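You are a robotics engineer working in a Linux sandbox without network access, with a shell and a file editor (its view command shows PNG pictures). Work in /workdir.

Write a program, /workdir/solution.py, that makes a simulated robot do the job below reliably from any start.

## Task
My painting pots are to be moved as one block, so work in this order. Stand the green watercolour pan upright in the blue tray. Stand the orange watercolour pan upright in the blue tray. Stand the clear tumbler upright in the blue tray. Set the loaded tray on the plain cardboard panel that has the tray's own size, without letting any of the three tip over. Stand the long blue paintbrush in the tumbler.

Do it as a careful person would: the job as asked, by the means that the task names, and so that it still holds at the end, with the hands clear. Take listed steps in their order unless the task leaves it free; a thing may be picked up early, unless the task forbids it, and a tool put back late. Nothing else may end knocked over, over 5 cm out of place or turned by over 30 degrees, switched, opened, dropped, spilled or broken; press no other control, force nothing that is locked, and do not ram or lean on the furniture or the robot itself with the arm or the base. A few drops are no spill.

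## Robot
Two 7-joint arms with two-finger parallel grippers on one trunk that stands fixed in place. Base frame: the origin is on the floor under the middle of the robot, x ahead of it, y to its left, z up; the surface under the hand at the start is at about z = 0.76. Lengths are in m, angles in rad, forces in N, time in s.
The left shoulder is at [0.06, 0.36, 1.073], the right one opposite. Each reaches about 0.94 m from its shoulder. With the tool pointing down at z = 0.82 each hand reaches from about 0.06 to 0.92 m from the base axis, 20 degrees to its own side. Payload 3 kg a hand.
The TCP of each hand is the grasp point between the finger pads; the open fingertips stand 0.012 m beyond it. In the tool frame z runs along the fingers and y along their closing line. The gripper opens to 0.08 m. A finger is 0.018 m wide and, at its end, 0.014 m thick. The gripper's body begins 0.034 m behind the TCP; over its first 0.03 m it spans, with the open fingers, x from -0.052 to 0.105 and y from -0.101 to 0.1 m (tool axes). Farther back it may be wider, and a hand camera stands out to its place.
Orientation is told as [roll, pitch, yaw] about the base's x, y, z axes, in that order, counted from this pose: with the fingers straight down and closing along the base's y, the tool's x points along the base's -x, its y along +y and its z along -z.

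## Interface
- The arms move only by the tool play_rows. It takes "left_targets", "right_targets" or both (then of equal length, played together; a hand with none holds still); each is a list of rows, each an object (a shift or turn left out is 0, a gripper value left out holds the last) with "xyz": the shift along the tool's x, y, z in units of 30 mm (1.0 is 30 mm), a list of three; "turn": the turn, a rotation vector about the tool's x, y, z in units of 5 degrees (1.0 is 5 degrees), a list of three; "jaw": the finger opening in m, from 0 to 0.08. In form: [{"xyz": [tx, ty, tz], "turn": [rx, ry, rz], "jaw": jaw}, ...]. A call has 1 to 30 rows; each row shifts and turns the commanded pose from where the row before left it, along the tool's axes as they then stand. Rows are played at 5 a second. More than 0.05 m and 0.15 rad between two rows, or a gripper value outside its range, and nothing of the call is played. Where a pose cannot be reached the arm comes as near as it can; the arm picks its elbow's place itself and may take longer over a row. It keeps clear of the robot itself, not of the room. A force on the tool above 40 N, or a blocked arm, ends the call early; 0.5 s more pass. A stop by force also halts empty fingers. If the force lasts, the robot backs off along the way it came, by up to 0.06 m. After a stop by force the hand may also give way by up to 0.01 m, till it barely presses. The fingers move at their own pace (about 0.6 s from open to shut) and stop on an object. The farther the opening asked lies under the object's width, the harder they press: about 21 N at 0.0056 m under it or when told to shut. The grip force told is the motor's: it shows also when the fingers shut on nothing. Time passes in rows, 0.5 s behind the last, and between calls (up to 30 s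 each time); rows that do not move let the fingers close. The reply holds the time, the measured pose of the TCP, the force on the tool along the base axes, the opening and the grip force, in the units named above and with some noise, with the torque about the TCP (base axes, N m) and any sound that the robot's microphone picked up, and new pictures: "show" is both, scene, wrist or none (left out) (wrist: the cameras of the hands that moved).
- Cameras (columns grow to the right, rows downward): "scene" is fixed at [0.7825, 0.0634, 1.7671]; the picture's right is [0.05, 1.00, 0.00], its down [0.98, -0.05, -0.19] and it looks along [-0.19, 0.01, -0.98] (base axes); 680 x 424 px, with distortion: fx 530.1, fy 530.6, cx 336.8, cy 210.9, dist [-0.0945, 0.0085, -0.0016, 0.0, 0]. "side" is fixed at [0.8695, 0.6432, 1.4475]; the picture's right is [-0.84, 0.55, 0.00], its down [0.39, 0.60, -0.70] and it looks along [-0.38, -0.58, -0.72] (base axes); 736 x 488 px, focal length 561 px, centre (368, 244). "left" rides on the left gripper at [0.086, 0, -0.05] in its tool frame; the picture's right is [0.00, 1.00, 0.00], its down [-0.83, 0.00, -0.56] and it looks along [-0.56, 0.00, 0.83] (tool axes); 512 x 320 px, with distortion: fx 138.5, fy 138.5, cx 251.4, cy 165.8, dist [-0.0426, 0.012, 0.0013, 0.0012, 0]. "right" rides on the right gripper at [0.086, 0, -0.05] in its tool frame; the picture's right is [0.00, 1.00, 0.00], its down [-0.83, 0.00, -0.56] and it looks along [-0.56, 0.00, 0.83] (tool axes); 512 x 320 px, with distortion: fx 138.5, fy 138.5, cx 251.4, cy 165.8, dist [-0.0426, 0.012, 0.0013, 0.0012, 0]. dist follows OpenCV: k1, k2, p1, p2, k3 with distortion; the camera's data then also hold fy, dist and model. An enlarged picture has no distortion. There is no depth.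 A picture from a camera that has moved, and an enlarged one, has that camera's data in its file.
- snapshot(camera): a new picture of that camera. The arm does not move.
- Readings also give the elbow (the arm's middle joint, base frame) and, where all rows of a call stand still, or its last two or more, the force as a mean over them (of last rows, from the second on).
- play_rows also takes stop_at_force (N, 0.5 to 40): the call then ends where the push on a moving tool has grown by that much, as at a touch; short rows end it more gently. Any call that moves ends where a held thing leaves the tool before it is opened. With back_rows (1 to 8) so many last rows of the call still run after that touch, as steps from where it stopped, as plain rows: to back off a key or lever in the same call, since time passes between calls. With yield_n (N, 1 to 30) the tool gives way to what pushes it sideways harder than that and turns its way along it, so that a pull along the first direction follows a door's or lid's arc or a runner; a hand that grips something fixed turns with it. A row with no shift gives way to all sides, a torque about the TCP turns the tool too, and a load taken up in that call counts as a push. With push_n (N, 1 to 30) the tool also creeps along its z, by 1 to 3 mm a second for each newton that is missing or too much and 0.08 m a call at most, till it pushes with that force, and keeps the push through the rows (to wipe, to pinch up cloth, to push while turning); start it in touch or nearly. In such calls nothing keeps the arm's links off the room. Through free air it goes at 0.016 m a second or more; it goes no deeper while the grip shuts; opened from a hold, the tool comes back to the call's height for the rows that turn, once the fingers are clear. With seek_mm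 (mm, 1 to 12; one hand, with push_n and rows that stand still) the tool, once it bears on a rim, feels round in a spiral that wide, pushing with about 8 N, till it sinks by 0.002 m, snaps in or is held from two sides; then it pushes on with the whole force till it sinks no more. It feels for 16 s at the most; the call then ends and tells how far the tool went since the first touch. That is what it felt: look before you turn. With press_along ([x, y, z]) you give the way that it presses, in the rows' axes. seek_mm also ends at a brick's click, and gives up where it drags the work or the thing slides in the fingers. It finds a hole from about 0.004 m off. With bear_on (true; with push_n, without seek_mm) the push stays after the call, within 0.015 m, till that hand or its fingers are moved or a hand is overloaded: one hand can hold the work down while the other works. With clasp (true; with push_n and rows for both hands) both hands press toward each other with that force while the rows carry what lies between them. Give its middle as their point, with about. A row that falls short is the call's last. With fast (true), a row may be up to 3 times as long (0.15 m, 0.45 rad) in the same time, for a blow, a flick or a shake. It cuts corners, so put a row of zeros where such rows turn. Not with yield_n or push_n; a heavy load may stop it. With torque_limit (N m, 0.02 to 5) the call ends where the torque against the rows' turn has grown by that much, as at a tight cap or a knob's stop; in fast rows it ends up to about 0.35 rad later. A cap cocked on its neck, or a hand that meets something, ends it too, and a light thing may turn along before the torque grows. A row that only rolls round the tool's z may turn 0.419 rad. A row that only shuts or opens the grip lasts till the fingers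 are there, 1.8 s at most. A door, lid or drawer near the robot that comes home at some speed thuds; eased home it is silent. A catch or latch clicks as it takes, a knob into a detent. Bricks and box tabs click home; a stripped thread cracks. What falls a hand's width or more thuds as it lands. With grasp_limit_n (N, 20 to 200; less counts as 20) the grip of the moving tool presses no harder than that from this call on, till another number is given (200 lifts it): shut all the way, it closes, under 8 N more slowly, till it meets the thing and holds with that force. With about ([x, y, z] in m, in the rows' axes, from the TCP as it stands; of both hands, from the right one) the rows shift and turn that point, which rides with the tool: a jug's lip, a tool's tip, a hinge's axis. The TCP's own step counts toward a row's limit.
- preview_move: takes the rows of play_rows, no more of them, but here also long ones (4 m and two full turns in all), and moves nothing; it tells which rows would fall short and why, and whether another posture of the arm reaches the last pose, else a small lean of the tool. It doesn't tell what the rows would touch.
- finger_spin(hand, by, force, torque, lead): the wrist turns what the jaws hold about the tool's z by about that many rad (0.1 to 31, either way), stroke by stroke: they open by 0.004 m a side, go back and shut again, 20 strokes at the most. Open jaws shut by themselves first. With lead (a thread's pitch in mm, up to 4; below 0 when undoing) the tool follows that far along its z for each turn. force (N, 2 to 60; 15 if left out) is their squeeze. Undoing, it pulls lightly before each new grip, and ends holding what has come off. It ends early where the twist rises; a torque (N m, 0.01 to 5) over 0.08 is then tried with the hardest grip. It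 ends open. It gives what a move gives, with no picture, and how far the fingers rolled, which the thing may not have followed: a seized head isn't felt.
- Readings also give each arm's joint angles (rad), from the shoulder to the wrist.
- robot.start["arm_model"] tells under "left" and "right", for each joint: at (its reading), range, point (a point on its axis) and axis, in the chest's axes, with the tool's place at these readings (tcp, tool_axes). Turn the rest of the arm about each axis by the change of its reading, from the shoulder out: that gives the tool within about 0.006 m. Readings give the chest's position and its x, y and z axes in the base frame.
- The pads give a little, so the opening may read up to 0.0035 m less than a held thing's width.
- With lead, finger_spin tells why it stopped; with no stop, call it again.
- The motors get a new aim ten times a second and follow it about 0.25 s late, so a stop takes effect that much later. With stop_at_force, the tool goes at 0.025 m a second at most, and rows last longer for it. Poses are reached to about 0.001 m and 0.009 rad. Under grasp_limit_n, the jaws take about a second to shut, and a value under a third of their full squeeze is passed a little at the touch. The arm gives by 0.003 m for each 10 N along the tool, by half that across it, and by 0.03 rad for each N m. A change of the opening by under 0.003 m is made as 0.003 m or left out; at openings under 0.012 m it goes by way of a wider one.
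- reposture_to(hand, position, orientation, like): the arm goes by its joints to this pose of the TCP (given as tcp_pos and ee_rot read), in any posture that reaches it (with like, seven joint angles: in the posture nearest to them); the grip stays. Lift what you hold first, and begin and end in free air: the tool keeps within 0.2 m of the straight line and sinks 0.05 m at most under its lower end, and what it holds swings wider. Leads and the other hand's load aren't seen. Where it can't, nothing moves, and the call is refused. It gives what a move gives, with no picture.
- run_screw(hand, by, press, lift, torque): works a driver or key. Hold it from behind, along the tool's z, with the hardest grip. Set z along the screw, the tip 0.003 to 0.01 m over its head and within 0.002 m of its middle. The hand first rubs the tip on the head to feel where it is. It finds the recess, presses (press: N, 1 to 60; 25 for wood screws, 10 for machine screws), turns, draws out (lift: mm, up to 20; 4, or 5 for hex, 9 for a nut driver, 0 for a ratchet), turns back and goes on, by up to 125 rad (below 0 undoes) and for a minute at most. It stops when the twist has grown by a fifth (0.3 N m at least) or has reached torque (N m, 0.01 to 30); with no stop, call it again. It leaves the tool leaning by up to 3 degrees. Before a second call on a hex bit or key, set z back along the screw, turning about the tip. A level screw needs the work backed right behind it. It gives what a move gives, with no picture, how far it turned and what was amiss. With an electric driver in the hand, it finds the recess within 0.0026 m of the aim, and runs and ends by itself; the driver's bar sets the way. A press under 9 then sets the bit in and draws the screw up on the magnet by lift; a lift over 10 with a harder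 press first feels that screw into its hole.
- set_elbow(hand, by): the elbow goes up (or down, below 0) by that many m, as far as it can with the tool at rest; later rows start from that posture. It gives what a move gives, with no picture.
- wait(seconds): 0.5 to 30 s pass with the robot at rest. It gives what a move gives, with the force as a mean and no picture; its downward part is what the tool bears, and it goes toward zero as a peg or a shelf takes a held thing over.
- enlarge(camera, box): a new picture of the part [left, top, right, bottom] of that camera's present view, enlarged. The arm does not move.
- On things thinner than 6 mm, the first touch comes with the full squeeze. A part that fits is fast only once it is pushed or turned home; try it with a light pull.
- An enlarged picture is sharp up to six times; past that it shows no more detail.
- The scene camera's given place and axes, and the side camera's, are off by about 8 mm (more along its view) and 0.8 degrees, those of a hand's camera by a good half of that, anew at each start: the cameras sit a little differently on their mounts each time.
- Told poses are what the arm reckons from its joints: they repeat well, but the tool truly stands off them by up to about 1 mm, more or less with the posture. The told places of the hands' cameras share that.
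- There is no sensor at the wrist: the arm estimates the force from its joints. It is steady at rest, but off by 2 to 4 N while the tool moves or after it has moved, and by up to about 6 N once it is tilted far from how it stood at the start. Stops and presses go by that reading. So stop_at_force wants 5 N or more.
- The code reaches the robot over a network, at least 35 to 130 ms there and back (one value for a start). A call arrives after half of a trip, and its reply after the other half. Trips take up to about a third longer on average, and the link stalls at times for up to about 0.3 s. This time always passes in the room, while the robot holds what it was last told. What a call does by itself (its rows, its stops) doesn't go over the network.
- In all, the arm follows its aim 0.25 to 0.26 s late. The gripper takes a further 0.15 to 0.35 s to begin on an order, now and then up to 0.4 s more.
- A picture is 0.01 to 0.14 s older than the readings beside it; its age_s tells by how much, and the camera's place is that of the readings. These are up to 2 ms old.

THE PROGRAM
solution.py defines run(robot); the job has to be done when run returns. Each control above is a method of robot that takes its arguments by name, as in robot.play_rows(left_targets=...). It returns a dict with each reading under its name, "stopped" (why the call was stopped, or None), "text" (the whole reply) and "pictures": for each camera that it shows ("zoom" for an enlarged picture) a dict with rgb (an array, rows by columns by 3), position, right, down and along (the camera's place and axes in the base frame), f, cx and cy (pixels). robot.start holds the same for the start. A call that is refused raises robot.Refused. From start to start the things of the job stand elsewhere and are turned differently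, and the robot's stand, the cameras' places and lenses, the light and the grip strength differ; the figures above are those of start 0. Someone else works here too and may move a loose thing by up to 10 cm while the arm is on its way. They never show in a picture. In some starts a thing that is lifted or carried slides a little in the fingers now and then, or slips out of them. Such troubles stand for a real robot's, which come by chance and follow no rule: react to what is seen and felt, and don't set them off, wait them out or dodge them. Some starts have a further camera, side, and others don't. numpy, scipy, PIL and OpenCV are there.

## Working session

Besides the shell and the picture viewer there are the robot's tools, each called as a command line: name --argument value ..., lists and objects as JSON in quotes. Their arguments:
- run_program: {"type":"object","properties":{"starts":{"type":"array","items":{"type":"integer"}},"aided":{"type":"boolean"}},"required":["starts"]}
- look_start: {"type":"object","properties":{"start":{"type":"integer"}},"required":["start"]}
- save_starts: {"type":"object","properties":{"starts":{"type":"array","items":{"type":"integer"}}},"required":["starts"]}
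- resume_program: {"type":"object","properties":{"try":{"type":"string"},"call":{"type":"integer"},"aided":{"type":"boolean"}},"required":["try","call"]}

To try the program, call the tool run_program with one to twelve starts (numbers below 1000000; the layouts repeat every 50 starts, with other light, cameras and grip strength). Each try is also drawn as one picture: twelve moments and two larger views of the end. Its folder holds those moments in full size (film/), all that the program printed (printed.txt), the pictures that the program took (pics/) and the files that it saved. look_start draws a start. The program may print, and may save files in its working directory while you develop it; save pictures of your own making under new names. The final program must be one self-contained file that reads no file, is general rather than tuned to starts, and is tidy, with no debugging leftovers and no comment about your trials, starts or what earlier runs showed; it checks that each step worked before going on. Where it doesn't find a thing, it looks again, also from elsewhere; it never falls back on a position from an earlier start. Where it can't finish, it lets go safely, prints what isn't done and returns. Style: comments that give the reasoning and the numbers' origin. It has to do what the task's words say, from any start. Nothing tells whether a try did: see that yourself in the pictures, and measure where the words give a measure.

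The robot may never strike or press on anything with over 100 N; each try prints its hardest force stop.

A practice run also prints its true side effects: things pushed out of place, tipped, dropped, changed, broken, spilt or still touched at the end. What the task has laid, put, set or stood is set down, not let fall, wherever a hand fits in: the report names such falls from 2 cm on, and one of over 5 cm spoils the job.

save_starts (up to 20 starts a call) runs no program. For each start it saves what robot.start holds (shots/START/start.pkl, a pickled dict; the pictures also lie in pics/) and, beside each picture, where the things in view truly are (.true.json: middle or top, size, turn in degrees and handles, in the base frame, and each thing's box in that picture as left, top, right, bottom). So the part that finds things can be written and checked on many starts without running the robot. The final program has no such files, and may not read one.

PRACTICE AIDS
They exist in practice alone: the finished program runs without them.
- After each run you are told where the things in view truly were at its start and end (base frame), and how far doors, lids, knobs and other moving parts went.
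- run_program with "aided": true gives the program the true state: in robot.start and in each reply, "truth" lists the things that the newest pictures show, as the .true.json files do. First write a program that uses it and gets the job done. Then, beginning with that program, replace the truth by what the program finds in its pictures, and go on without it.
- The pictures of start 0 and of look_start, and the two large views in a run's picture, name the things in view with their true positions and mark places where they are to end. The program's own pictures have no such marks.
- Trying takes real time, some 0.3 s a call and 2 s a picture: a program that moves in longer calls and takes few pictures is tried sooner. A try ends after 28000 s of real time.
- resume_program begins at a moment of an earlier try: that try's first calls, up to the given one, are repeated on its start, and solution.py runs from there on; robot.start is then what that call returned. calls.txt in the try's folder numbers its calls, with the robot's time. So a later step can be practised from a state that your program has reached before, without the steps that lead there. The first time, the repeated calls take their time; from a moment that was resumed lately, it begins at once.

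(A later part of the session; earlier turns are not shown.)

run_program --starts '[30,31,32,33,34,35,36,37,38,39]'

```text
start 30: the program ran to its end; ended at 257 s after 166 calls; force stops 0; side effects: none; picture: runs/026_start30/film.png
truly, at the start (base frame, m): green watercolour pan middle [0.713, 0.347, 0.769], turned -171.0 degrees; parts tray top [0.76, 0.118, 0.764], turned -96.0 degrees; orange watercolour pan middle [0.63, 0.23, 0.769], turned -90.0 degrees; tumbler middle [0.744, -0.055, 0.802], turned 163.0 degrees; parts tray middle [0.76, 0.118, 0.775], turned -96.0 degrees; cardboard panel top [0.606, -0.406, 0.763], turned 51.0 degrees; art brush middle [0.681, -0.137, 0.765], turned 178.0 degrees; water glass top [0.744, -0.055, 0.772], turned 163.0 degrees; cardboard panel middle [0.606, -0.406, 0.761], turned 51.0 degrees; cardboard cash card middle [0.85, 0.235, 0.761], turned -95.0 degrees; cardboard strip middle [0.855, 0.34, 0.761], turned -2.0 degrees; cardboard trimming middle [0.828, -0.07, 0.761], turned -82.0 degrees; card banknote middle [0.855, 0.455, 0.76], turned -86.0 degrees
truly, at the end (base frame, m): green watercolour pan middle [0.626, -0.414, 0.776], turned -24.0 degrees; parts tray top [0.606, -0.407, 0.767], turned 51.0 degrees; orange watercolour pan middle [0.607, -0.37, 0.776], turned 54.0 degrees; tumbler middle [0.572, -0.426, 0.809], turned -47.0 degrees; parts tray middle [0.606, -0.407, 0.778], turned 51.0 degrees; cardboard panel top [0.606, -0.406, 0.763], turned 51.0 degrees; art brush middle [0.549, -0.457, 0.873], turned -126.0 degrees; water glass top [0.572, -0.426, 0.779], turned -47.0 degrees; cardboard panel middle [0.606, -0.406, 0.761], turned 51.0 degrees
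truly, parts that move: springy stick end turns from 0 (shut) to 12 (open) degrees: -0 at the start, -0 to -0 on the way, -0 at the end; confirm push button slides from 0 (shut) to 2 (open) mm: -0 at the start, -0 to -0 on the way, -0 at the end; note flap turns from 0 (shut) to 140 (open) degrees: -0 at the start, -0 to -0 on the way, -0 at the end; front note roller turns from 0 (shut) to 360 (open) degrees: 0 at the start, 0 to 0 on the way, 0 at the end; glue gun switch slides from 0 (shut) to 7 (open) mm: -0 at the start, -0 to -0 on the way, -0 at the end
Now surveying the table
Now standing the green pan in the tray
Now standing the orange pan in the tray
Now standing the tumbler in the tray
Now setting the tray on the panel
Now standing the brush in the tumbler
Done.

start 31: the program ran to its end; ended at 280 s after 169 calls; force stops 0; side effects: none; picture: runs/026_start31/film.png
truly, at the start (base frame, m): green watercolour pan middle [0.559, 0.317, 0.769], turned -83.0 degrees; parts tray top [0.728, 0.003, 0.764], turned 4.0 degrees; orange watercolour pan middle [0.686, 0.29, 0.769], turned 91.0 degrees; tumbler middle [0.604, -0.176, 0.802], turned 161.0 degrees; parts tray middle [0.728, 0.003, 0.775], turned 4.0 degrees; cardboard panel top [0.752, -0.202, 0.763], turned -90.0 degrees; art brush middle [0.64, 0.202, 0.765], turned -16.0 degrees; water glass top [0.604, -0.176, 0.772], turned 161.0 degrees; cardboard panel middle [0.752, -0.202, 0.761], turned -90.0 degrees; cardboard cash card middle [0.85, 0.335, 0.761], turned -95.0 degrees; cardboard cash card middle [0.865, 0.225, 0.761], turned -82.0 degrees; cardboard strip middle [0.855, 0.44, 0.761], turned -2.0 degrees; cardboard trimming middle [0.835, 0.105, 0.761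], turned -102.0 degrees; cardboard trimming middle [0.87, 0.135, 0.761], turned -55.0 degrees
truly, at the end (base frame, m): green watercolour pan middle [0.747, -0.158, 0.776], turned -173.0 degrees; parts tray top [0.752, -0.203, 0.767], turned -90.0 degrees; orange watercolour pan middle [0.772, -0.197, 0.776], turned 1.0 degrees; tumbler middle [0.737, -0.242, 0.809], turned 71.0 degrees; parts tray middle [0.752, -0.203, 0.778], turned -90.0 degrees; cardboard panel top [0.752, -0.202, 0.763], turned -90.0 degrees; art brush middle [0.746, -0.279, 0.873], turned -74.0 degrees; water glass top [0.737, -0.242, 0.779], turned 71.0 degrees
truly, parts that move: springy stick end turns from 0 (shut) to 12 (open) degrees: -0 at the start, -0 to -0 on the way, -0 at the end
Now surveying the table
Now standing the green pan in the tray
Now standing the orange pan in the tray
Now standing the tumbler in the tray
Now setting the tray on the panel
Now standing the brush in the tumbler
Trouble: the brush has left the fingers
Now finding the brush
Now standing the brush in the tumbler
Done.

start 32: the program ran to its end; ended at 250 s after 155 calls; force stops 0; side effects: none; picture: runs/026_start32/film.png
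truly, at the start (base frame, m): green watercolour pan middle [0.509, 0.385, 0.769], turned 176.0 degrees; parts tray top [0.662, 0.063, 0.764], turned 169.0 degrees; orange watercolour pan middle [0.653, 0.275, 0.769], turned 4.0 degrees; tumbler middle [0.539, -0.126, 0.802], turned -95.0 degrees; parts tray middle [0.662, 0.063, 0.775], turned 169.0 degrees; cardboard panel top [0.622, -0.355, 0.763], turned -92.0 degrees; art brush middle [0.678, -0.162, 0.765], turned -95.0 degrees; water glass top [0.539, -0.126, 0.772], turned -95.0 degrees; cardboard panel middle [0.622, -0.355, 0.761], turned -92.0 degrees; cardboard cash card middle [0.8, 0.285, 0.761], turned -95.0 degrees; cardboard cash card middle [0.815, 0.175, 0.761], turned -82.0 degrees; cardboard strip middle [0.805, 0.39, 0.761], turned -2.0 degrees; cardboard trimming middle [0.785, 0.055, 0.761], turned -102.0 degrees; cardboard trimming middle [0.82, 0.085, 0.761], turned -55.0 degrees; cardboard trimming middle [0.778, -0.02, 0.761], turned -82.0 degrees; glue rod middle [0.827, -0.295, 0.763], turned -92.0 degrees
truly, at the end (base frame, m): green watercolour pan middle [0.628, -0.311, 0.776], turned 96.0 degrees; parts tray top [0.622, -0.357, 0.767], turned 88.0 degrees; orange watercolour pan middle [0.601, -0.35, 0.776], turned -77.0 degrees; tumbler middle [0.634, -0.396, 0.809], turned -176.0 degrees; parts tray middle [0.622, -0.357, 0.778], turned 88.0 degrees; cardboard panel top [0.622, -0.355, 0.763], turned -92.0 degrees; art brush middle [0.633, -0.434, 0.873], turned -90.0 degrees; water glass top [0.634, -0.396, 0.779], turned -176.0 degrees; cardboard panel middle [0.622, -0.355, 0.761], turned -92.0 degrees
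truly, parts that move: front note roller turns from 0 (shut) to 360 (open) degrees: 0 at the start, 0 to 0 on the way, 0 at the end; springy stick end turns from 0 (shut) to 12 (open) degrees: -0 at the start, -0 to -0 on the way, -0 at the end
Now surveying the table
Now standing the green pan in the tray
Now standing the orange pan in the tray
Now standing the tumbler in the tray
Now setting the tray on the panel
Now standing the brush in the tumbler
Done.

start 33: the program ran to its end; ended at 293 s after 192 calls; force stops 0; side effects: none; picture: runs/026_start33/film.png
truly, at the start (base frame, m): green watercolour pan middle [0.69, 0.25, 0.769], turned -90.0 degrees; parts tray top [0.678, 0.054, 0.764], turned -173.0 degrees; orange watercolour pan middle [0.631, 0.402, 0.769], turned 82.0 degrees; tumbler middle [0.611, -0.131, 0.802], turned 5.0 degrees; parts tray middle [0.678, 0.054, 0.775], turned -173.0 degrees; cardboard panel top [0.591, -0.531, 0.763], turned -18.0 degrees; art brush middle [0.541, 0.064, 0.765], turned -102.0 degrees; water glass top [0.611, -0.131, 0.772], turned 5.0 degrees; cardboard cash card middle [0.8, 0.235, 0.761], turned -95.0 degrees; cardboard strip middle [0.805, 0.34, 0.761], turned -2.0 degrees; cardboard cash card middle [0.815, 0.125, 0.761], turned -82.0 degrees; card banknote middle [0.805, 0.455, 0.76], turned -86.0 degrees; cardboard trimming middle [0.82, 0.035, 0.761], turned -55.0 degrees; cardboard trimming middle [0.785, 0.005, 0.761], turned -102.0 degrees; blank cardboard key middle [0.882, 0.098, 0.761], turned -98.0 degrees; front note roller middle [0.944, 0.305, 0.792], turned to 0.0 degrees (shut 0.0, open 360.0)
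truly, at the end (base frame, m): green watercolour pan middle [0.633, -0.549, 0.776], turned 58.0 degrees; parts tray top [0.592, -0.531, 0.767], turned -18.0 degrees; orange watercolour pan middle [0.605, -0.513, 0.776], turned -129.0 degrees; tumbler middle [0.551, -0.53, 0.809], turned 154.0 degrees; parts tray middle [0.592, -0.531, 0.778], turned -18.0 degrees; cardboard panel top [0.591, -0.531, 0.763], turned -18.0 degrees; art brush middle [0.543, -0.568, 0.873], turned -102.0 degrees; water glass top [0.551, -0.53, 0.779], turned 154.0 degrees; cardboard panel middle [0.591, -0.531, 0.761], turned -18.0 degrees
truly, parts that move: front note roller turns from 0 (shut) to 360 (open) degrees: 0 at the start, 0 to 0 on the way, 0 at the end; springy stick end turns from 0 (shut) to 12 (open) degrees: -0 at the start, -0 to -0 on the way, -0 at the end
Now surveying the table
Now standing the green pan in the tray
Trouble: the green pan has left the fingers
Now finding the green pan
Now standing the green pan in the tray
Now standing the orange pan in the tray
Now standing the tumbler in the tray
Now setting the tray on the panel
Now standing the brush in the tumbler
Done.

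start 34: the program ran to its end; ended at 265 s after 171 calls; force stops 0; side effects: none; picture: runs/026_start34/film.png
truly, at the start (base frame, m): green watercolour pan middle [0.7, 0.28, 0.769], turned -81.0 degrees; parts tray top [0.669, 0.092, 0.764], turned 23.0 degrees; orange watercolour pan middle [0.64, 0.344, 0.769], turned -90.0 degrees; tumbler middle [0.55, -0.25, 0.802], turned 87.0 degrees; parts tray middle [0.669, 0.092, 0.775], turned 23.0 degrees; cardboard panel top [0.63, -0.433, 0.763], turned -175.0 degrees; art brush middle [0.658, -0.03, 0.765], turned -166.0 degrees; water glass top [0.55, -0.25, 0.772], turned 87.0 degrees; cardboard panel middle [0.63, -0.433, 0.761], turned -175.0 degrees; cardboard cash card middle [0.8, 0.235, 0.761], turned -95.0 degrees; glue rod middle [0.827, -0.345, 0.763], turned -92.0 degrees; short craft stick middle [0.855, -0.265, 0.761], turned 0.0 degrees; glue rod middle [0.829, -0.37, 0.763], turned -89.0 degrees; cardboard strip middle [0.805, 0.34, 0.761], turned -2.0 degrees; short bamboo peg middle [0.85, -0.295, 0.762], turned -8.0 degrees; cardboard cash card middle [0.815, 0.125, 0.761], turned -82.0 degrees
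truly, at the end (base frame, m): green watercolour pan middle [0.676, -0.432, 0.776], turned 64.0 degrees; parts tray top [0.629, -0.434, 0.767], turned -175.0 degrees; orange watercolour pan middle [0.633, -0.41, 0.776], turned 71.0 degrees; tumbler middle [0.592, -0.446, 0.809], turned -112.0 degrees; parts tray middle [0.629, -0.434, 0.778], turned -175.0 degrees; cardboard panel top [0.63, -0.433, 0.763], turned -175.0 degrees; art brush middle [0.574, -0.48, 0.873], turned -119.0 degrees; water glass top [0.592, -0.446, 0.779], turned -112.0 degrees; cardboard panel middle [0.63, -0.433, 0.761], turned -175.0 degrees
truly, parts that move: front note roller turns from 0 (shut) to 360 (open) degrees: 0 at the start, 0 to 0 on the way, 0 at the end; springy stick end turns from 0 (shut) to 12 (open) degrees: -0 at the start, -0 to -0 on the way, -0 at the end; note flap turns from 0 (shut) to 140 (open) degrees: -0 at the start, -0 to -0 on the way, -0 at the end; glue gun trigger slides from 0 (shut) to 9 (open) mm: -0 at the start, -0 to -0 on the way, -0 at the end
Now surveying the table
Now standing the green pan in the tray
Now standing the orange pan in the tray
Now standing the tumbler in the tray
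Now setting the tray on the panel
Now standing the brush in the tumbler
Done.

start 35: the program ran to its end; ended at 328 s after 188 calls; force stops 0; side effects: none; picture: runs/026_start35/film.png
truly, at the start (base frame, m): green watercolour pan middle [0.661, 0.436, 0.769], turned 82.0 degrees; parts tray top [0.706, 0.074, 0.764], turned 80.0 degrees; orange watercolour pan middle [0.581, 0.402, 0.769], turned 87.0 degrees; tumbler middle [0.559, -0.119, 0.802], turned 157.0 degrees; parts tray middle [0.706, 0.074, 0.775], turned 80.0 degrees; cardboard panel top [0.621, -0.256, 0.763], turned -66.0 degrees; art brush middle [0.552, 0.062, 0.765], turned 96.0 degrees; water glass top [0.559, -0.119, 0.772], turned 157.0 degrees; cardboard panel middle [0.621, -0.256, 0.761], turned -66.0 degrees; cardboard strip middle [0.805, 0.34, 0.761], turned -2.0 degrees; cardboard cash card middle [0.8, 0.235, 0.761], turned -95.0 degrees; cardboard trimming middle [0.778, -0.07, 0.761], turned -82.0 degrees; card banknote middle [0.805, 0.455, 0.76], turned -86.0 degrees; cardboard trimming middle [0.785, 0.005, 0.761], turned -102.0 degrees; cardboard cash card middle [0.815, 0.125, 0.761], turned -82.0 degrees; cardboard trimming middle [0.82, 0.035, 0.761], turned -55.0 degrees
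truly, at the end (base frame, m): green watercolour pan middle [0.635, -0.301, 0.776], turned 112.0 degrees; parts tray top [0.62, -0.256, 0.767], turned 114.0 degrees; orange watercolour pan middle [0.642, -0.254, 0.776], turned 120.0 degrees; tumbler middle [0.597, -0.224, 0.809], turned -172.0 degrees; parts tray middle [0.62, -0.256, 0.778], turned 114.0 degrees; cardboard panel top [0.621, -0.256, 0.763], turned -66.0 degrees; art brush middle [0.633, -0.215, 0.873], turned 15.0 degrees; water glass top [0.597, -0.224, 0.779], turned -172.0 degrees; cardboard panel middle [0.621, -0.256, 0.761], turned -66.0 degrees
truly, parts that move: front note roller turns from 0 (shut) to 360 (open) degrees: 0 at the start, 0 to 0 on the way, 0 at the end; springy stick end turns from 0 (shut) to 12 (open) degrees: -0 at the start, -0 to -0 on the way, -0 at the end; note flap turns from 0 (shut) to 140 (open) degrees: -0 at the start, -0 to -0 on the way, -0 at the end; confirm push button slides from 0 (shut) to 2 (open) mm: -0 at the start, -0 to -0 on the way, -0 at the end
Now surveying the table
Now standing the green pan in the tray
Now standing the orange pan in the tray
Now standing the tumbler in the tray
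Trouble: the tumbler has left the fingers
Now finding the tumbler
Now standing the tumbler in the tray
Now setting the tray on the panel
Now standing the brush in the tumbler
Trouble: the brush has left the fingers
Now finding the brush
Now standing the brush in the tumbler
Done.

start 36: the program ran to its end; ended at 258 s after 155 calls; force stops 0; side effects: none; picture: runs/026_start36/film.png
truly, at the start (base frame, m): green watercolour pan middle [0.682, 0.381, 0.769], turned -80.0 degrees; parts tray top [0.599, 0.193, 0.764], turned 172.0 degrees; orange watercolour pan middle [0.469, 0.41, 0.769], turned -90.0 degrees; tumbler middle [0.663, -0.103, 0.802], turned -79.0 degrees; parts tray middle [0.599, 0.193, 0.775], turned 172.0 degrees; cardboard panel top [0.523, -0.299, 0.763], turned -4.0 degrees; art brush middle [0.612, 0.088, 0.765], turned -178.0 degrees; water glass top [0.663, -0.103, 0.772], turned -79.0 degrees; cardboard panel middle [0.523, -0.299, 0.761], turned -4.0 degrees; cardboard cash card middle [0.75, 0.335, 0.761], turned -95.0 degrees; cardboard trimming middle [0.728, 0.03, 0.761], turned -82.0 degrees; cardboard strip middle [0.755, 0.44, 0.761], turned -2.0 degrees; short craft stick middle [0.805, -0.165, 0.761], turned 0.0 degrees; glue rod middle [0.777, -0.245, 0.763], turned -92.0 degrees; short bamboo peg middle [0.8, -0.195, 0.762], turned -8.0 degrees; springy stick end middle [0.819, -0.165, 0.761], turned to -0.0 degrees (shut 0.0, open 12.0)
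truly, at the end (base frame, m): green watercolour pan middle [0.477, -0.292, 0.776], turned 108.0 degrees; parts tray top [0.523, -0.299, 0.767], turned -4.0 degrees; orange watercolour pan middle [0.515, -0.318, 0.776], turned 98.0 degrees; tumbler middle [0.561, -0.291, 0.809], turned 109.0 degrees; parts tray middle [0.523, -0.299, 0.778], turned -4.0 degrees; cardboard panel top [0.523, -0.299, 0.763], turned -4.0 degrees; art brush middle [0.534, -0.263, 0.873], turned 134.0 degrees; water glass top [0.561, -0.291, 0.779], turned 109.0 degrees; cardboard panel middle [0.523, -0.299, 0.761], turned -4.0 degrees
truly, parts that move: springy stick end turns from 0 (shut) to 12 (open) degrees: -0 at the start, -0 to -0 on the way, -0 at the end; confirm push button slides from 0 (shut) to 2 (open) mm: -0 at the start, -0 to -0 on the way, -0 at the end; note flap turns from 0 (shut) to 140 (open) degrees: -0 at the start, -0 to -0 on the way, -0 at the end; glue gun trigger slides from 0 (shut) to 9 (open) mm: -0 at the start, -0 to -0 on the way, -0 at the end
Now surveying the table
Now standing the green pan in the tray
Now standing the orange pan in the tray
Now standing the tumbler in the tray
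Now setting the tray on the panel
Now standing the brush in the tumbler
Done.

start 37: the program ran to its end; ended at 264 s after 164 calls; force stops 0; side effects: none; picture: runs/026_start37/film.png
truly, at the start (base frame, m): green watercolour pan middle [0.663, 0.229, 0.769], turned -96.0 degrees; parts tray top [0.662, 0.096, 0.764], turned 45.0 degrees; orange watercolour pan middle [0.585, 0.232, 0.769], turned -2.0 degrees; tumbler middle [0.619, -0.123, 0.802], turned 163.0 degrees; parts tray middle [0.662, 0.096, 0.775], turned 45.0 degrees; cardboard panel top [0.656, -0.433, 0.763], turned 141.0 degrees; art brush middle [0.518, 0.165, 0.765], turned -86.0 degrees; water glass top [0.619, -0.123, 0.772], turned 163.0 degrees; cardboard cash card middle [0.8, 0.285, 0.761], turned -95.0 degrees; cardboard strip middle [0.805, 0.39, 0.761], turned -2.0 degrees; cardboard cash card middle [0.815, 0.175, 0.761], turned -82.0 degrees; card banknote middle [0.805, 0.505, 0.76], turned -86.0 degrees; cardboard trimming middle [0.82, 0.085, 0.761], turned -55.0 degrees; cardboard trimming middle [0.785, 0.055, 0.761], turned -102.0 degrees; cardboard trimming middle [0.778, -0.02, 0.761], turned -82.0 degrees; blank cardboard key middle [0.882, 0.148, 0.761], turned -98.0 degrees
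truly, at the end (base frame, m): green watercolour pan middle [0.69, -0.466, 0.776], turned -3.0 degrees; parts tray top [0.656, -0.434, 0.767], turned 141.0 degrees; orange watercolour pan middle [0.675, -0.42, 0.776], turned 91.0 degrees; tumbler middle [0.621, -0.418, 0.809], turned -104.0 degrees; parts tray middle [0.656, -0.434, 0.778], turned 141.0 degrees; cardboard panel top [0.656, -0.433, 0.763], turned 141.0 degrees; art brush middle [0.621, -0.456, 0.873], turned -89.0 degrees; water glass top [0.621, -0.418, 0.779], turned -104.0 degrees; cardboard panel middle [0.656, -0.433, 0.761], turned 141.0 degrees
truly, parts that move: front note roller turns from 0 (shut) to 360 (open) degrees: 0 at the start, 0 to 0 on the way, 0 at the end; springy stick end turns from 0 (shut) to 12 (open) degrees: -0 at the start, -0 to -0 on the way, -0 at the end; glue gun switch slides from 0 (shut) to 7 (open) mm: -0 at the start, -0 to -0 on the way, -0 at the end; glue gun trigger slides from 0 (shut) to 9 (open) mm: -0 at the start, -0 to -0 on the way, -0 at the end
Now surveying the table
Now standing the green pan in the tray
Now standing the orange pan in the tray
Now standing the tumbler in the tray
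Now setting the tray on the panel
Now standing the brush in the tumbler
Done.

start 38: the program ran to its end; ended at 334 s after 201 calls; force stops 0; side effects: none; picture: runs/026_start38/film.png
truly, at the start (base frame, m): green watercolour pan middle [0.684, 0.242, 0.769], turned -88.0 degrees; parts tray top [0.678, 0.067, 0.764], turned 176.0 degrees; orange watercolour pan middle [0.525, 0.387, 0.769], turned 94.0 degrees; tumbler middle [0.644, -0.045, 0.802], turned 153.0 degrees; parts tray middle [0.678, 0.067, 0.775], turned 176.0 degrees; cardboard panel top [0.665, -0.207, 0.763], turned 28.0 degrees; art brush middle [0.538, 0.068, 0.765], turned 106.0 degrees; water glass top [0.644, -0.045, 0.772], turned 153.0 degrees; cardboard panel middle [0.665, -0.207, 0.761], turned 28.0 degrees; cardboard cash card middle [0.8, 0.285, 0.761], turned -95.0 degrees; cardboard cash card middle [0.815, 0.175, 0.761], turned -82.0 degrees; cardboard strip middle [0.805, 0.39, 0.761], turned -2.0 degrees; glue rod middle [0.827, -0.295, 0.763], turned -92.0 degrees; short craft stick middle [0.855, -0.215, 0.761], turned 0.0 degrees; glue rod middle [0.829, -0.32, 0.763], turned -89.0 degrees; cardboard trimming middle [0.778, -0.02, 0.761], turned -82.0 degrees
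truly, at the end (base frame, m): green watercolour pan middle [0.657, -0.185, 0.776], turned 121.0 degrees; parts tray top [0.663, -0.209, 0.767], turned 29.0 degrees; orange watercolour pan middle [0.702, -0.193, 0.776], turned -56.0 degrees; tumbler middle [0.636, -0.237, 0.809], turned 6.0 degrees; parts tray middle [0.663, -0.209, 0.778], turned 29.0 degrees; cardboard panel top [0.665, -0.207, 0.763], turned 28.0 degrees; art brush middle [0.674, -0.233, 0.873], turned 5.0 degrees; water glass top [0.636, -0.237, 0.779], turned 6.0 degrees
truly, parts that move: front note roller turns from 0 (shut) to 360 (open) degrees: 0 at the start, 0 to 0 on the way, 0 at the end; springy stick end turns from 0 (shut) to 12 (open) degrees: -0 at the start, -0 to -0 on the way, -0 at the end
Now surveying the table
Now standing the green pan in the tray
Now standing the orange pan in the tray
Now standing the tumbler in the tray
Now setting the tray on the panel
Trouble: the tray has slid far
Now finding the tray
Now finding the green pan
Now finding the orange pan
Now finding the tumbler
Now setting the tray on the panel
Now standing the brush in the tumbler
Done.

start 39: the program ran to its end; ended at 266 s after 176 calls; force stops 0; side effects: none; picture: runs/026_start39/film.png
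truly, at the start (base frame, m): green watercolour pan middle [0.723, 0.344, 0.769], turned 79.0 degrees; parts tray top [0.661, 0.062, 0.764], turned 98.0 degrees; orange watercolour pan middle [0.56, 0.265, 0.769], turned 90.0 degrees; tumbler middle [0.648, -0.234, 0.802], turned 119.0 degrees; parts tray middle [0.661, 0.062, 0.775], turned 98.0 degrees; cardboard panel top [0.575, -0.402, 0.763], turned 74.0 degrees; art brush middle [0.53, -0.13, 0.765], turned 82.0 degrees; water glass top [0.648, -0.234, 0.772], turned 119.0 degrees; cardboard panel middle [0.575, -0.402, 0.761], turned 74.0 degrees; cardboard cash card middle [0.8, 0.235, 0.761], turned -95.0 degrees; cardboard strip middle [0.805, 0.34, 0.761], turned -2.0 degrees; glue rod middle [0.827, -0.345, 0.763], turned -92.0 degrees; short craft stick middle [0.855, -0.265, 0.761], turned 0.0 degrees; glue rod middle [0.829, -0.37, 0.763], turned -89.0 degrees; short bamboo peg middle [0.85, -0.295, 0.762], turned -8.0 degrees; card banknote middle [0.805, 0.455, 0.76], turned -86.0 degrees
truly, at the end (base frame, m): green watercolour pan middle [0.583, -0.359, 0.776], turned 57.0 degrees; parts tray top [0.575, -0.403, 0.767], turned 74.0 degrees; orange watercolour pan middle [0.598, -0.403, 0.776], turned 69.0 degrees; tumbler middle [0.554, -0.437, 0.809], turned 96.0 degrees; parts tray middle [0.575, -0.403, 0.778], turned 74.0 degrees; cardboard panel top [0.575, -0.402, 0.763], turned 74.0 degrees; art brush middle [0.55, -0.399, 0.873], turned 94.0 degrees; water glass top [0.554, -0.437, 0.779], turned 96.0 degrees; cardboard panel middle [0.575, -0.402, 0.761], turned 74.0 degrees
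truly, parts that move: front note roller turns from 0 (shut) to 360 (open) degrees: 0 at the start, 0 to 0 on the way, 0 at the end; springy stick end turns from 0 (shut) to 12 (open) degrees: -0 at the start, -0 to -0 on the way, -0 at the end; note flap turns from 0 (shut) to 140 (open) degrees: -0 at the start, -0 to -0 on the way, -0 at the end; glue gun switch slides from 0 (shut) to 7 (open) mm: -0 at the start, -0 to -0 on the way, -0 at the end
Now surveying the table
Now standing the green pan in the tray
Now standing the orange pan in the tray
Now standing the tumbler in the tray
Now setting the tray on the panel
Trouble: the tumbler isn't where it should be
Now finding the tumbler
Now standing the brush in the tumbler
Now standing the brush in the tumbler
Done.
```

```bash
cd /workdir; ls runs | tail -15; ls runs/026_start39; md5sum solution.py; wc -l solution.py
```

```text
025_start226
025_start227
025_start229
025_start251
025_start261
026_start30
026_start31
026_start32
026_start33
026_start34
026_start35
026_start36
026_start37
026_start38
026_start39
calls.txt
film
film.png
pics
printed.txt
solution.py
9604bcc92f8ed310d279805aef6a1eff  solution.py
1825 solution.py
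```

View /workdir/runs/026_start39/film.png

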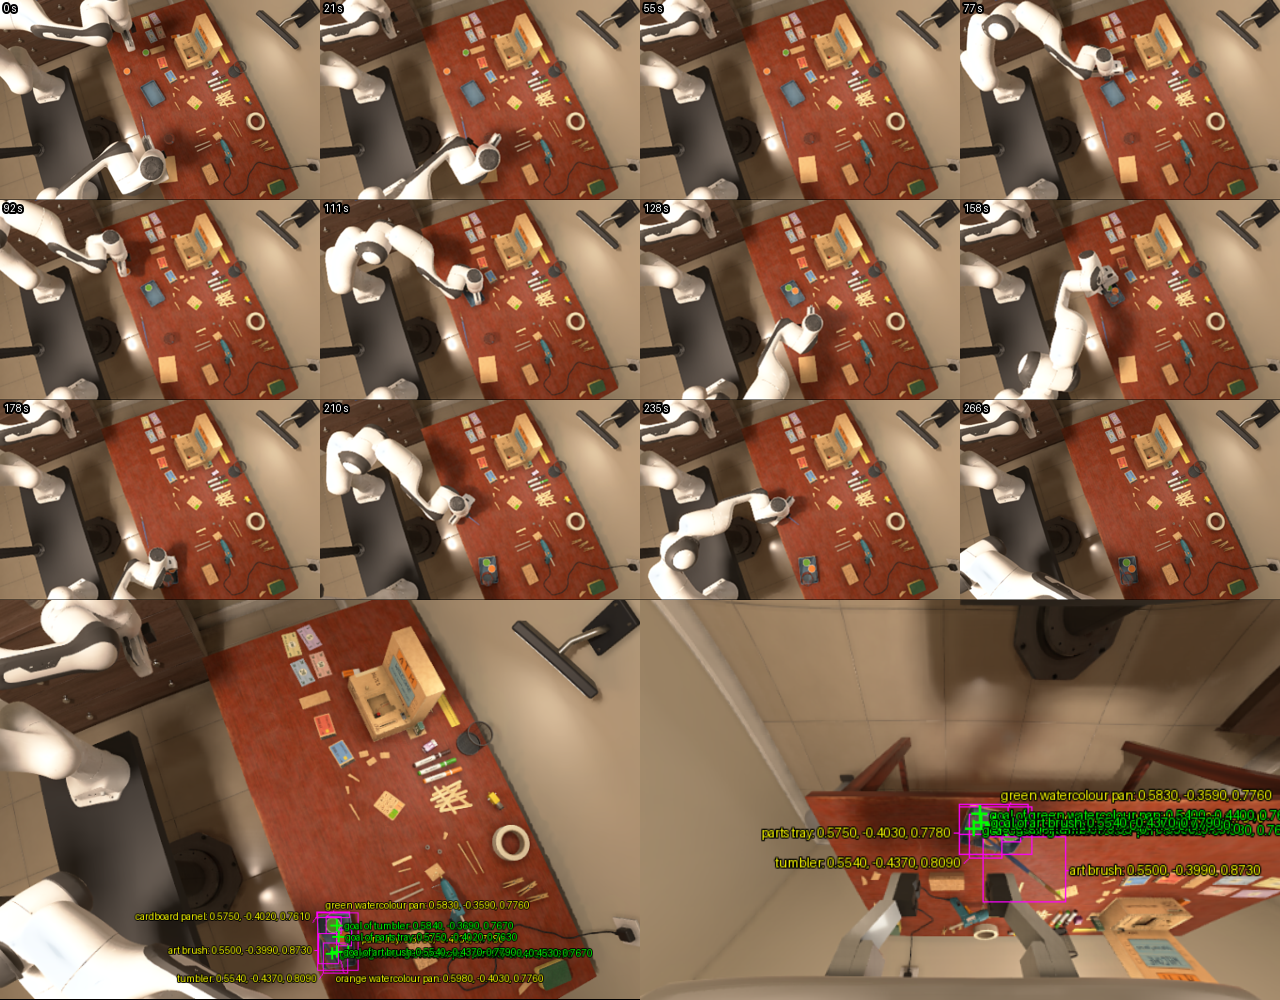

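View /workdir/runs/026_start35/film.png

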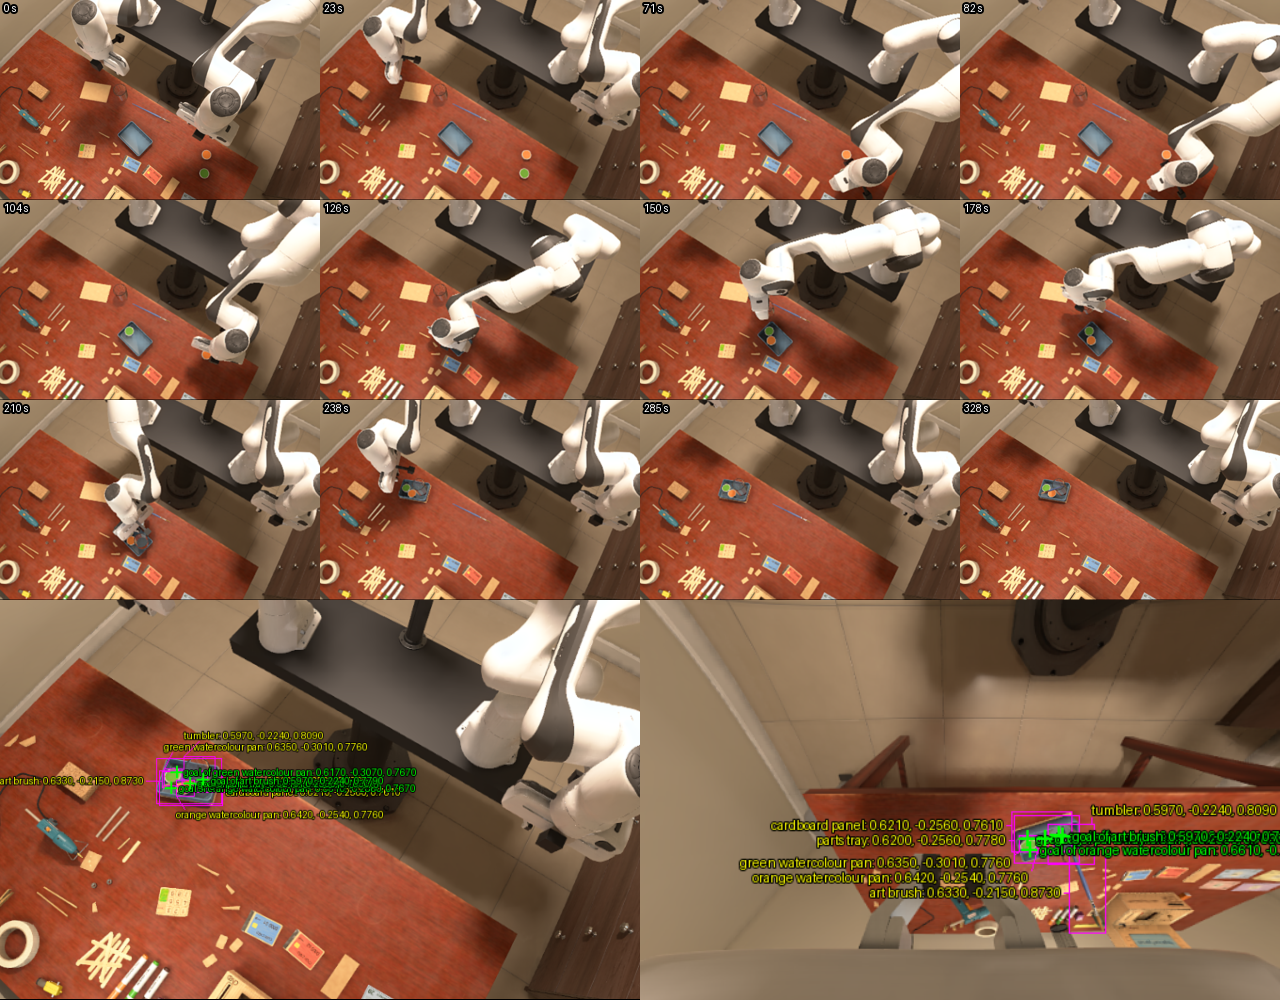

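View /workdir/runs/026_start38/film.png

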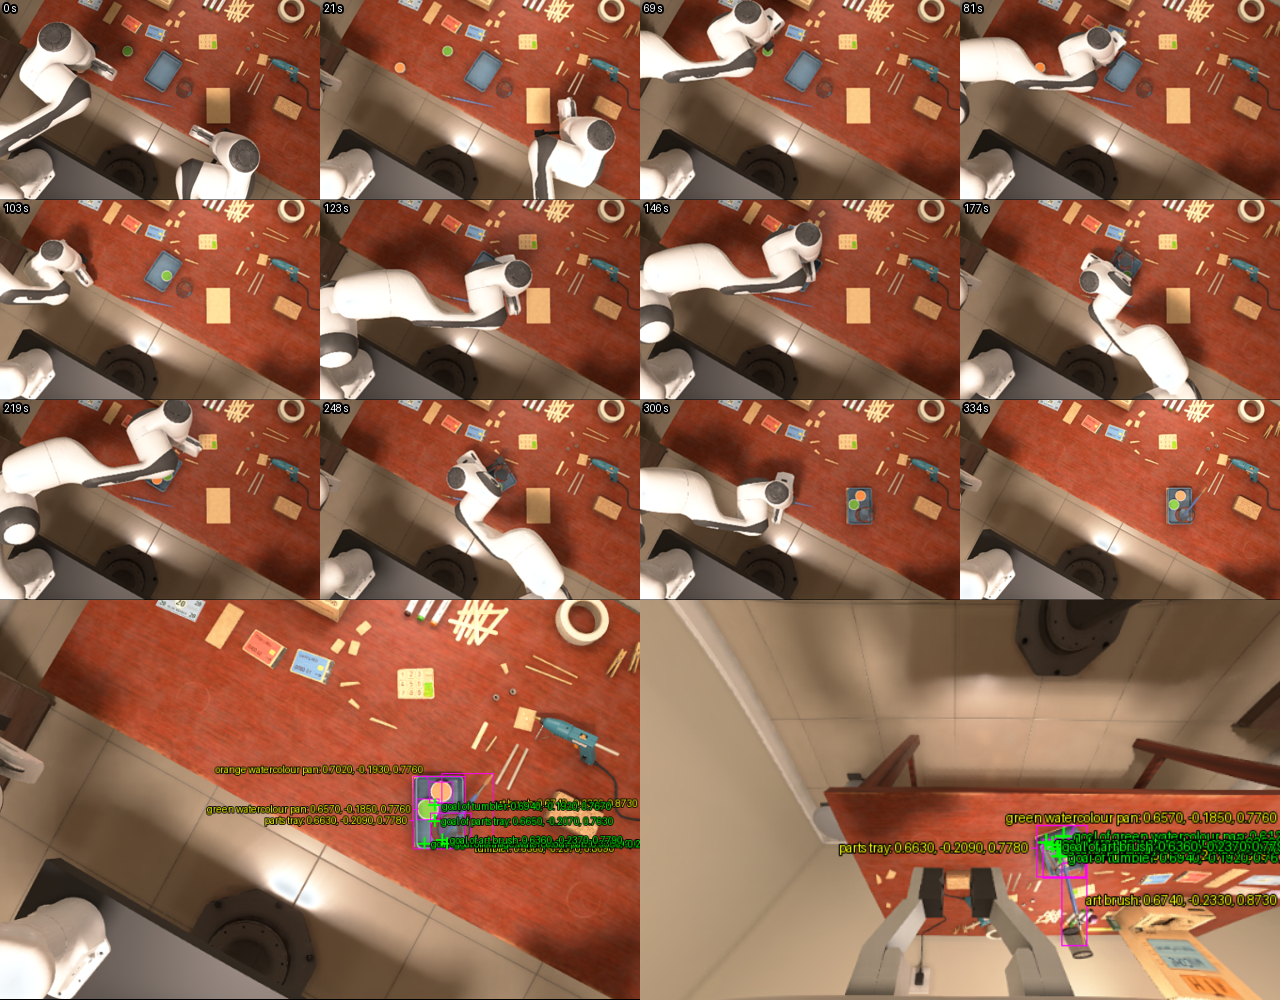

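```bash
cd /workdir; for s in 31 33 35 38 39; do echo "== $s"; cat runs/026_start$s/printed.txt; done; ls runs/026_start39/pics | head -100; cmp solution.py runs/026_start39/solution.py && echo same
```

```text
== 31
Now surveying the table
Now standing the green pan in the tray
Now standing the orange pan in the tray
Now standing the tumbler in the tray
Now setting the tray on the panel
Now standing the brush in the tumbler
Trouble: the brush has left the fingers
Now finding the brush
Now standing the brush in the tumbler
Done.
== 33
Now surveying the table
Now standing the green pan in the tray
Trouble: the green pan has left the fingers
Now finding the green pan
Now standing the green pan in the tray
Now standing the orange pan in the tray
Now standing the tumbler in the tray
Now setting the tray on the panel
Now standing the brush in the tumbler
Done.
== 35
Now surveying the table
Now standing the green pan in the tray
Now standing the orange pan in the tray
Now standing the tumbler in the tray
Trouble: the tumbler has left the fingers
Now finding the tumbler
Now standing the tumbler in the tray
Now setting the tray on the panel
Now standing the brush in the tumbler
Trouble: the brush has left the fingers
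Now finding the brush
Now standing the brush in the tumbler
Done.
== 38
Now surveying the table
Now standing the green pan in the tray
Now standing the orange pan in the tray
Now standing the tumbler in the tray
Now setting the tray on the panel
Trouble: the tray has slid far
Now finding the tray
Now finding the green pan
Now finding the orange pan
Now finding the tumbler
Now setting the tray on the panel
Now standing the brush in the tumbler
Done.
== 39
Now surveying the table
Now standing the green pan in the tray
Now standing the orange pan in the tray
Now standing the tumbler in the tray
Now setting the tray on the panel
Trouble: the tumbler isn't where it should be
Now finding the tumbler
Now standing the brush in the tumbler
Now standing the brush in the tumbler
Done.
000_left.json
000_left.png
000_right.json
000_right.png
000_scene.json
000_scene.png
000_side.json
000_side.png
004_left.json
004_left.png
006_left.json
006_left.png
009_left.json
009_left.png
013_right.json
013_right.png
015_right.json
015_right.png
018_right.json
018_right.png
022_zoom.json
022_zoom.png
025_zoom.json
025_zoom.png
028_zoom.json
028_zoom.png
032_zoom.json
032_zoom.png
034_zoom.json
034_zoom.png
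037_zoom.json
037_zoom.png
039_zoom.json
039_zoom.png
040_zoom.json
040_zoom.png
047_zoom.json
047_zoom.png
048_zoom.json
048_zoom.png
051_zoom.json
051_zoom.png
052_left.json
052_left.png
055_zoom.json
055_zoom.png
059_zoom.json
059_zoom.png
061_zoom.json
061_zoom.png
064_zoom.json
064_zoom.png
066_zoom.json
066_zoom.png
067_zoom.json
067_zoom.png
074_zoom.json
074_zoom.png
075_zoom.json
075_zoom.png
079_zoom.json
079_zoom.png
080_right.json
080_right.png
081_zoom.json
081_zoom.png
082_right.json
082_right.png
084_zoom.json
084_zoom.png
085_right.json
085_right.png
089_zoom.json
089_zoom.png
092_zoom.json
092_zoom.png
094_zoom.json
094_zoom.png
098_zoom.json
098_zoom.png
100_zoom.json
100_zoom.png
101_zoom.json
101_zoom.png
108_zoom.json
108_zoom.png
109_zoom.json
109_zoom.png
111_zoom.json
111_zoom.png
114_zoom.json
114_zoom.png
115_right.json
115_right.png
118_zoom.json
118_zoom.png
121_right.json
121_right.png
124_right.json
124_right.png
same
```

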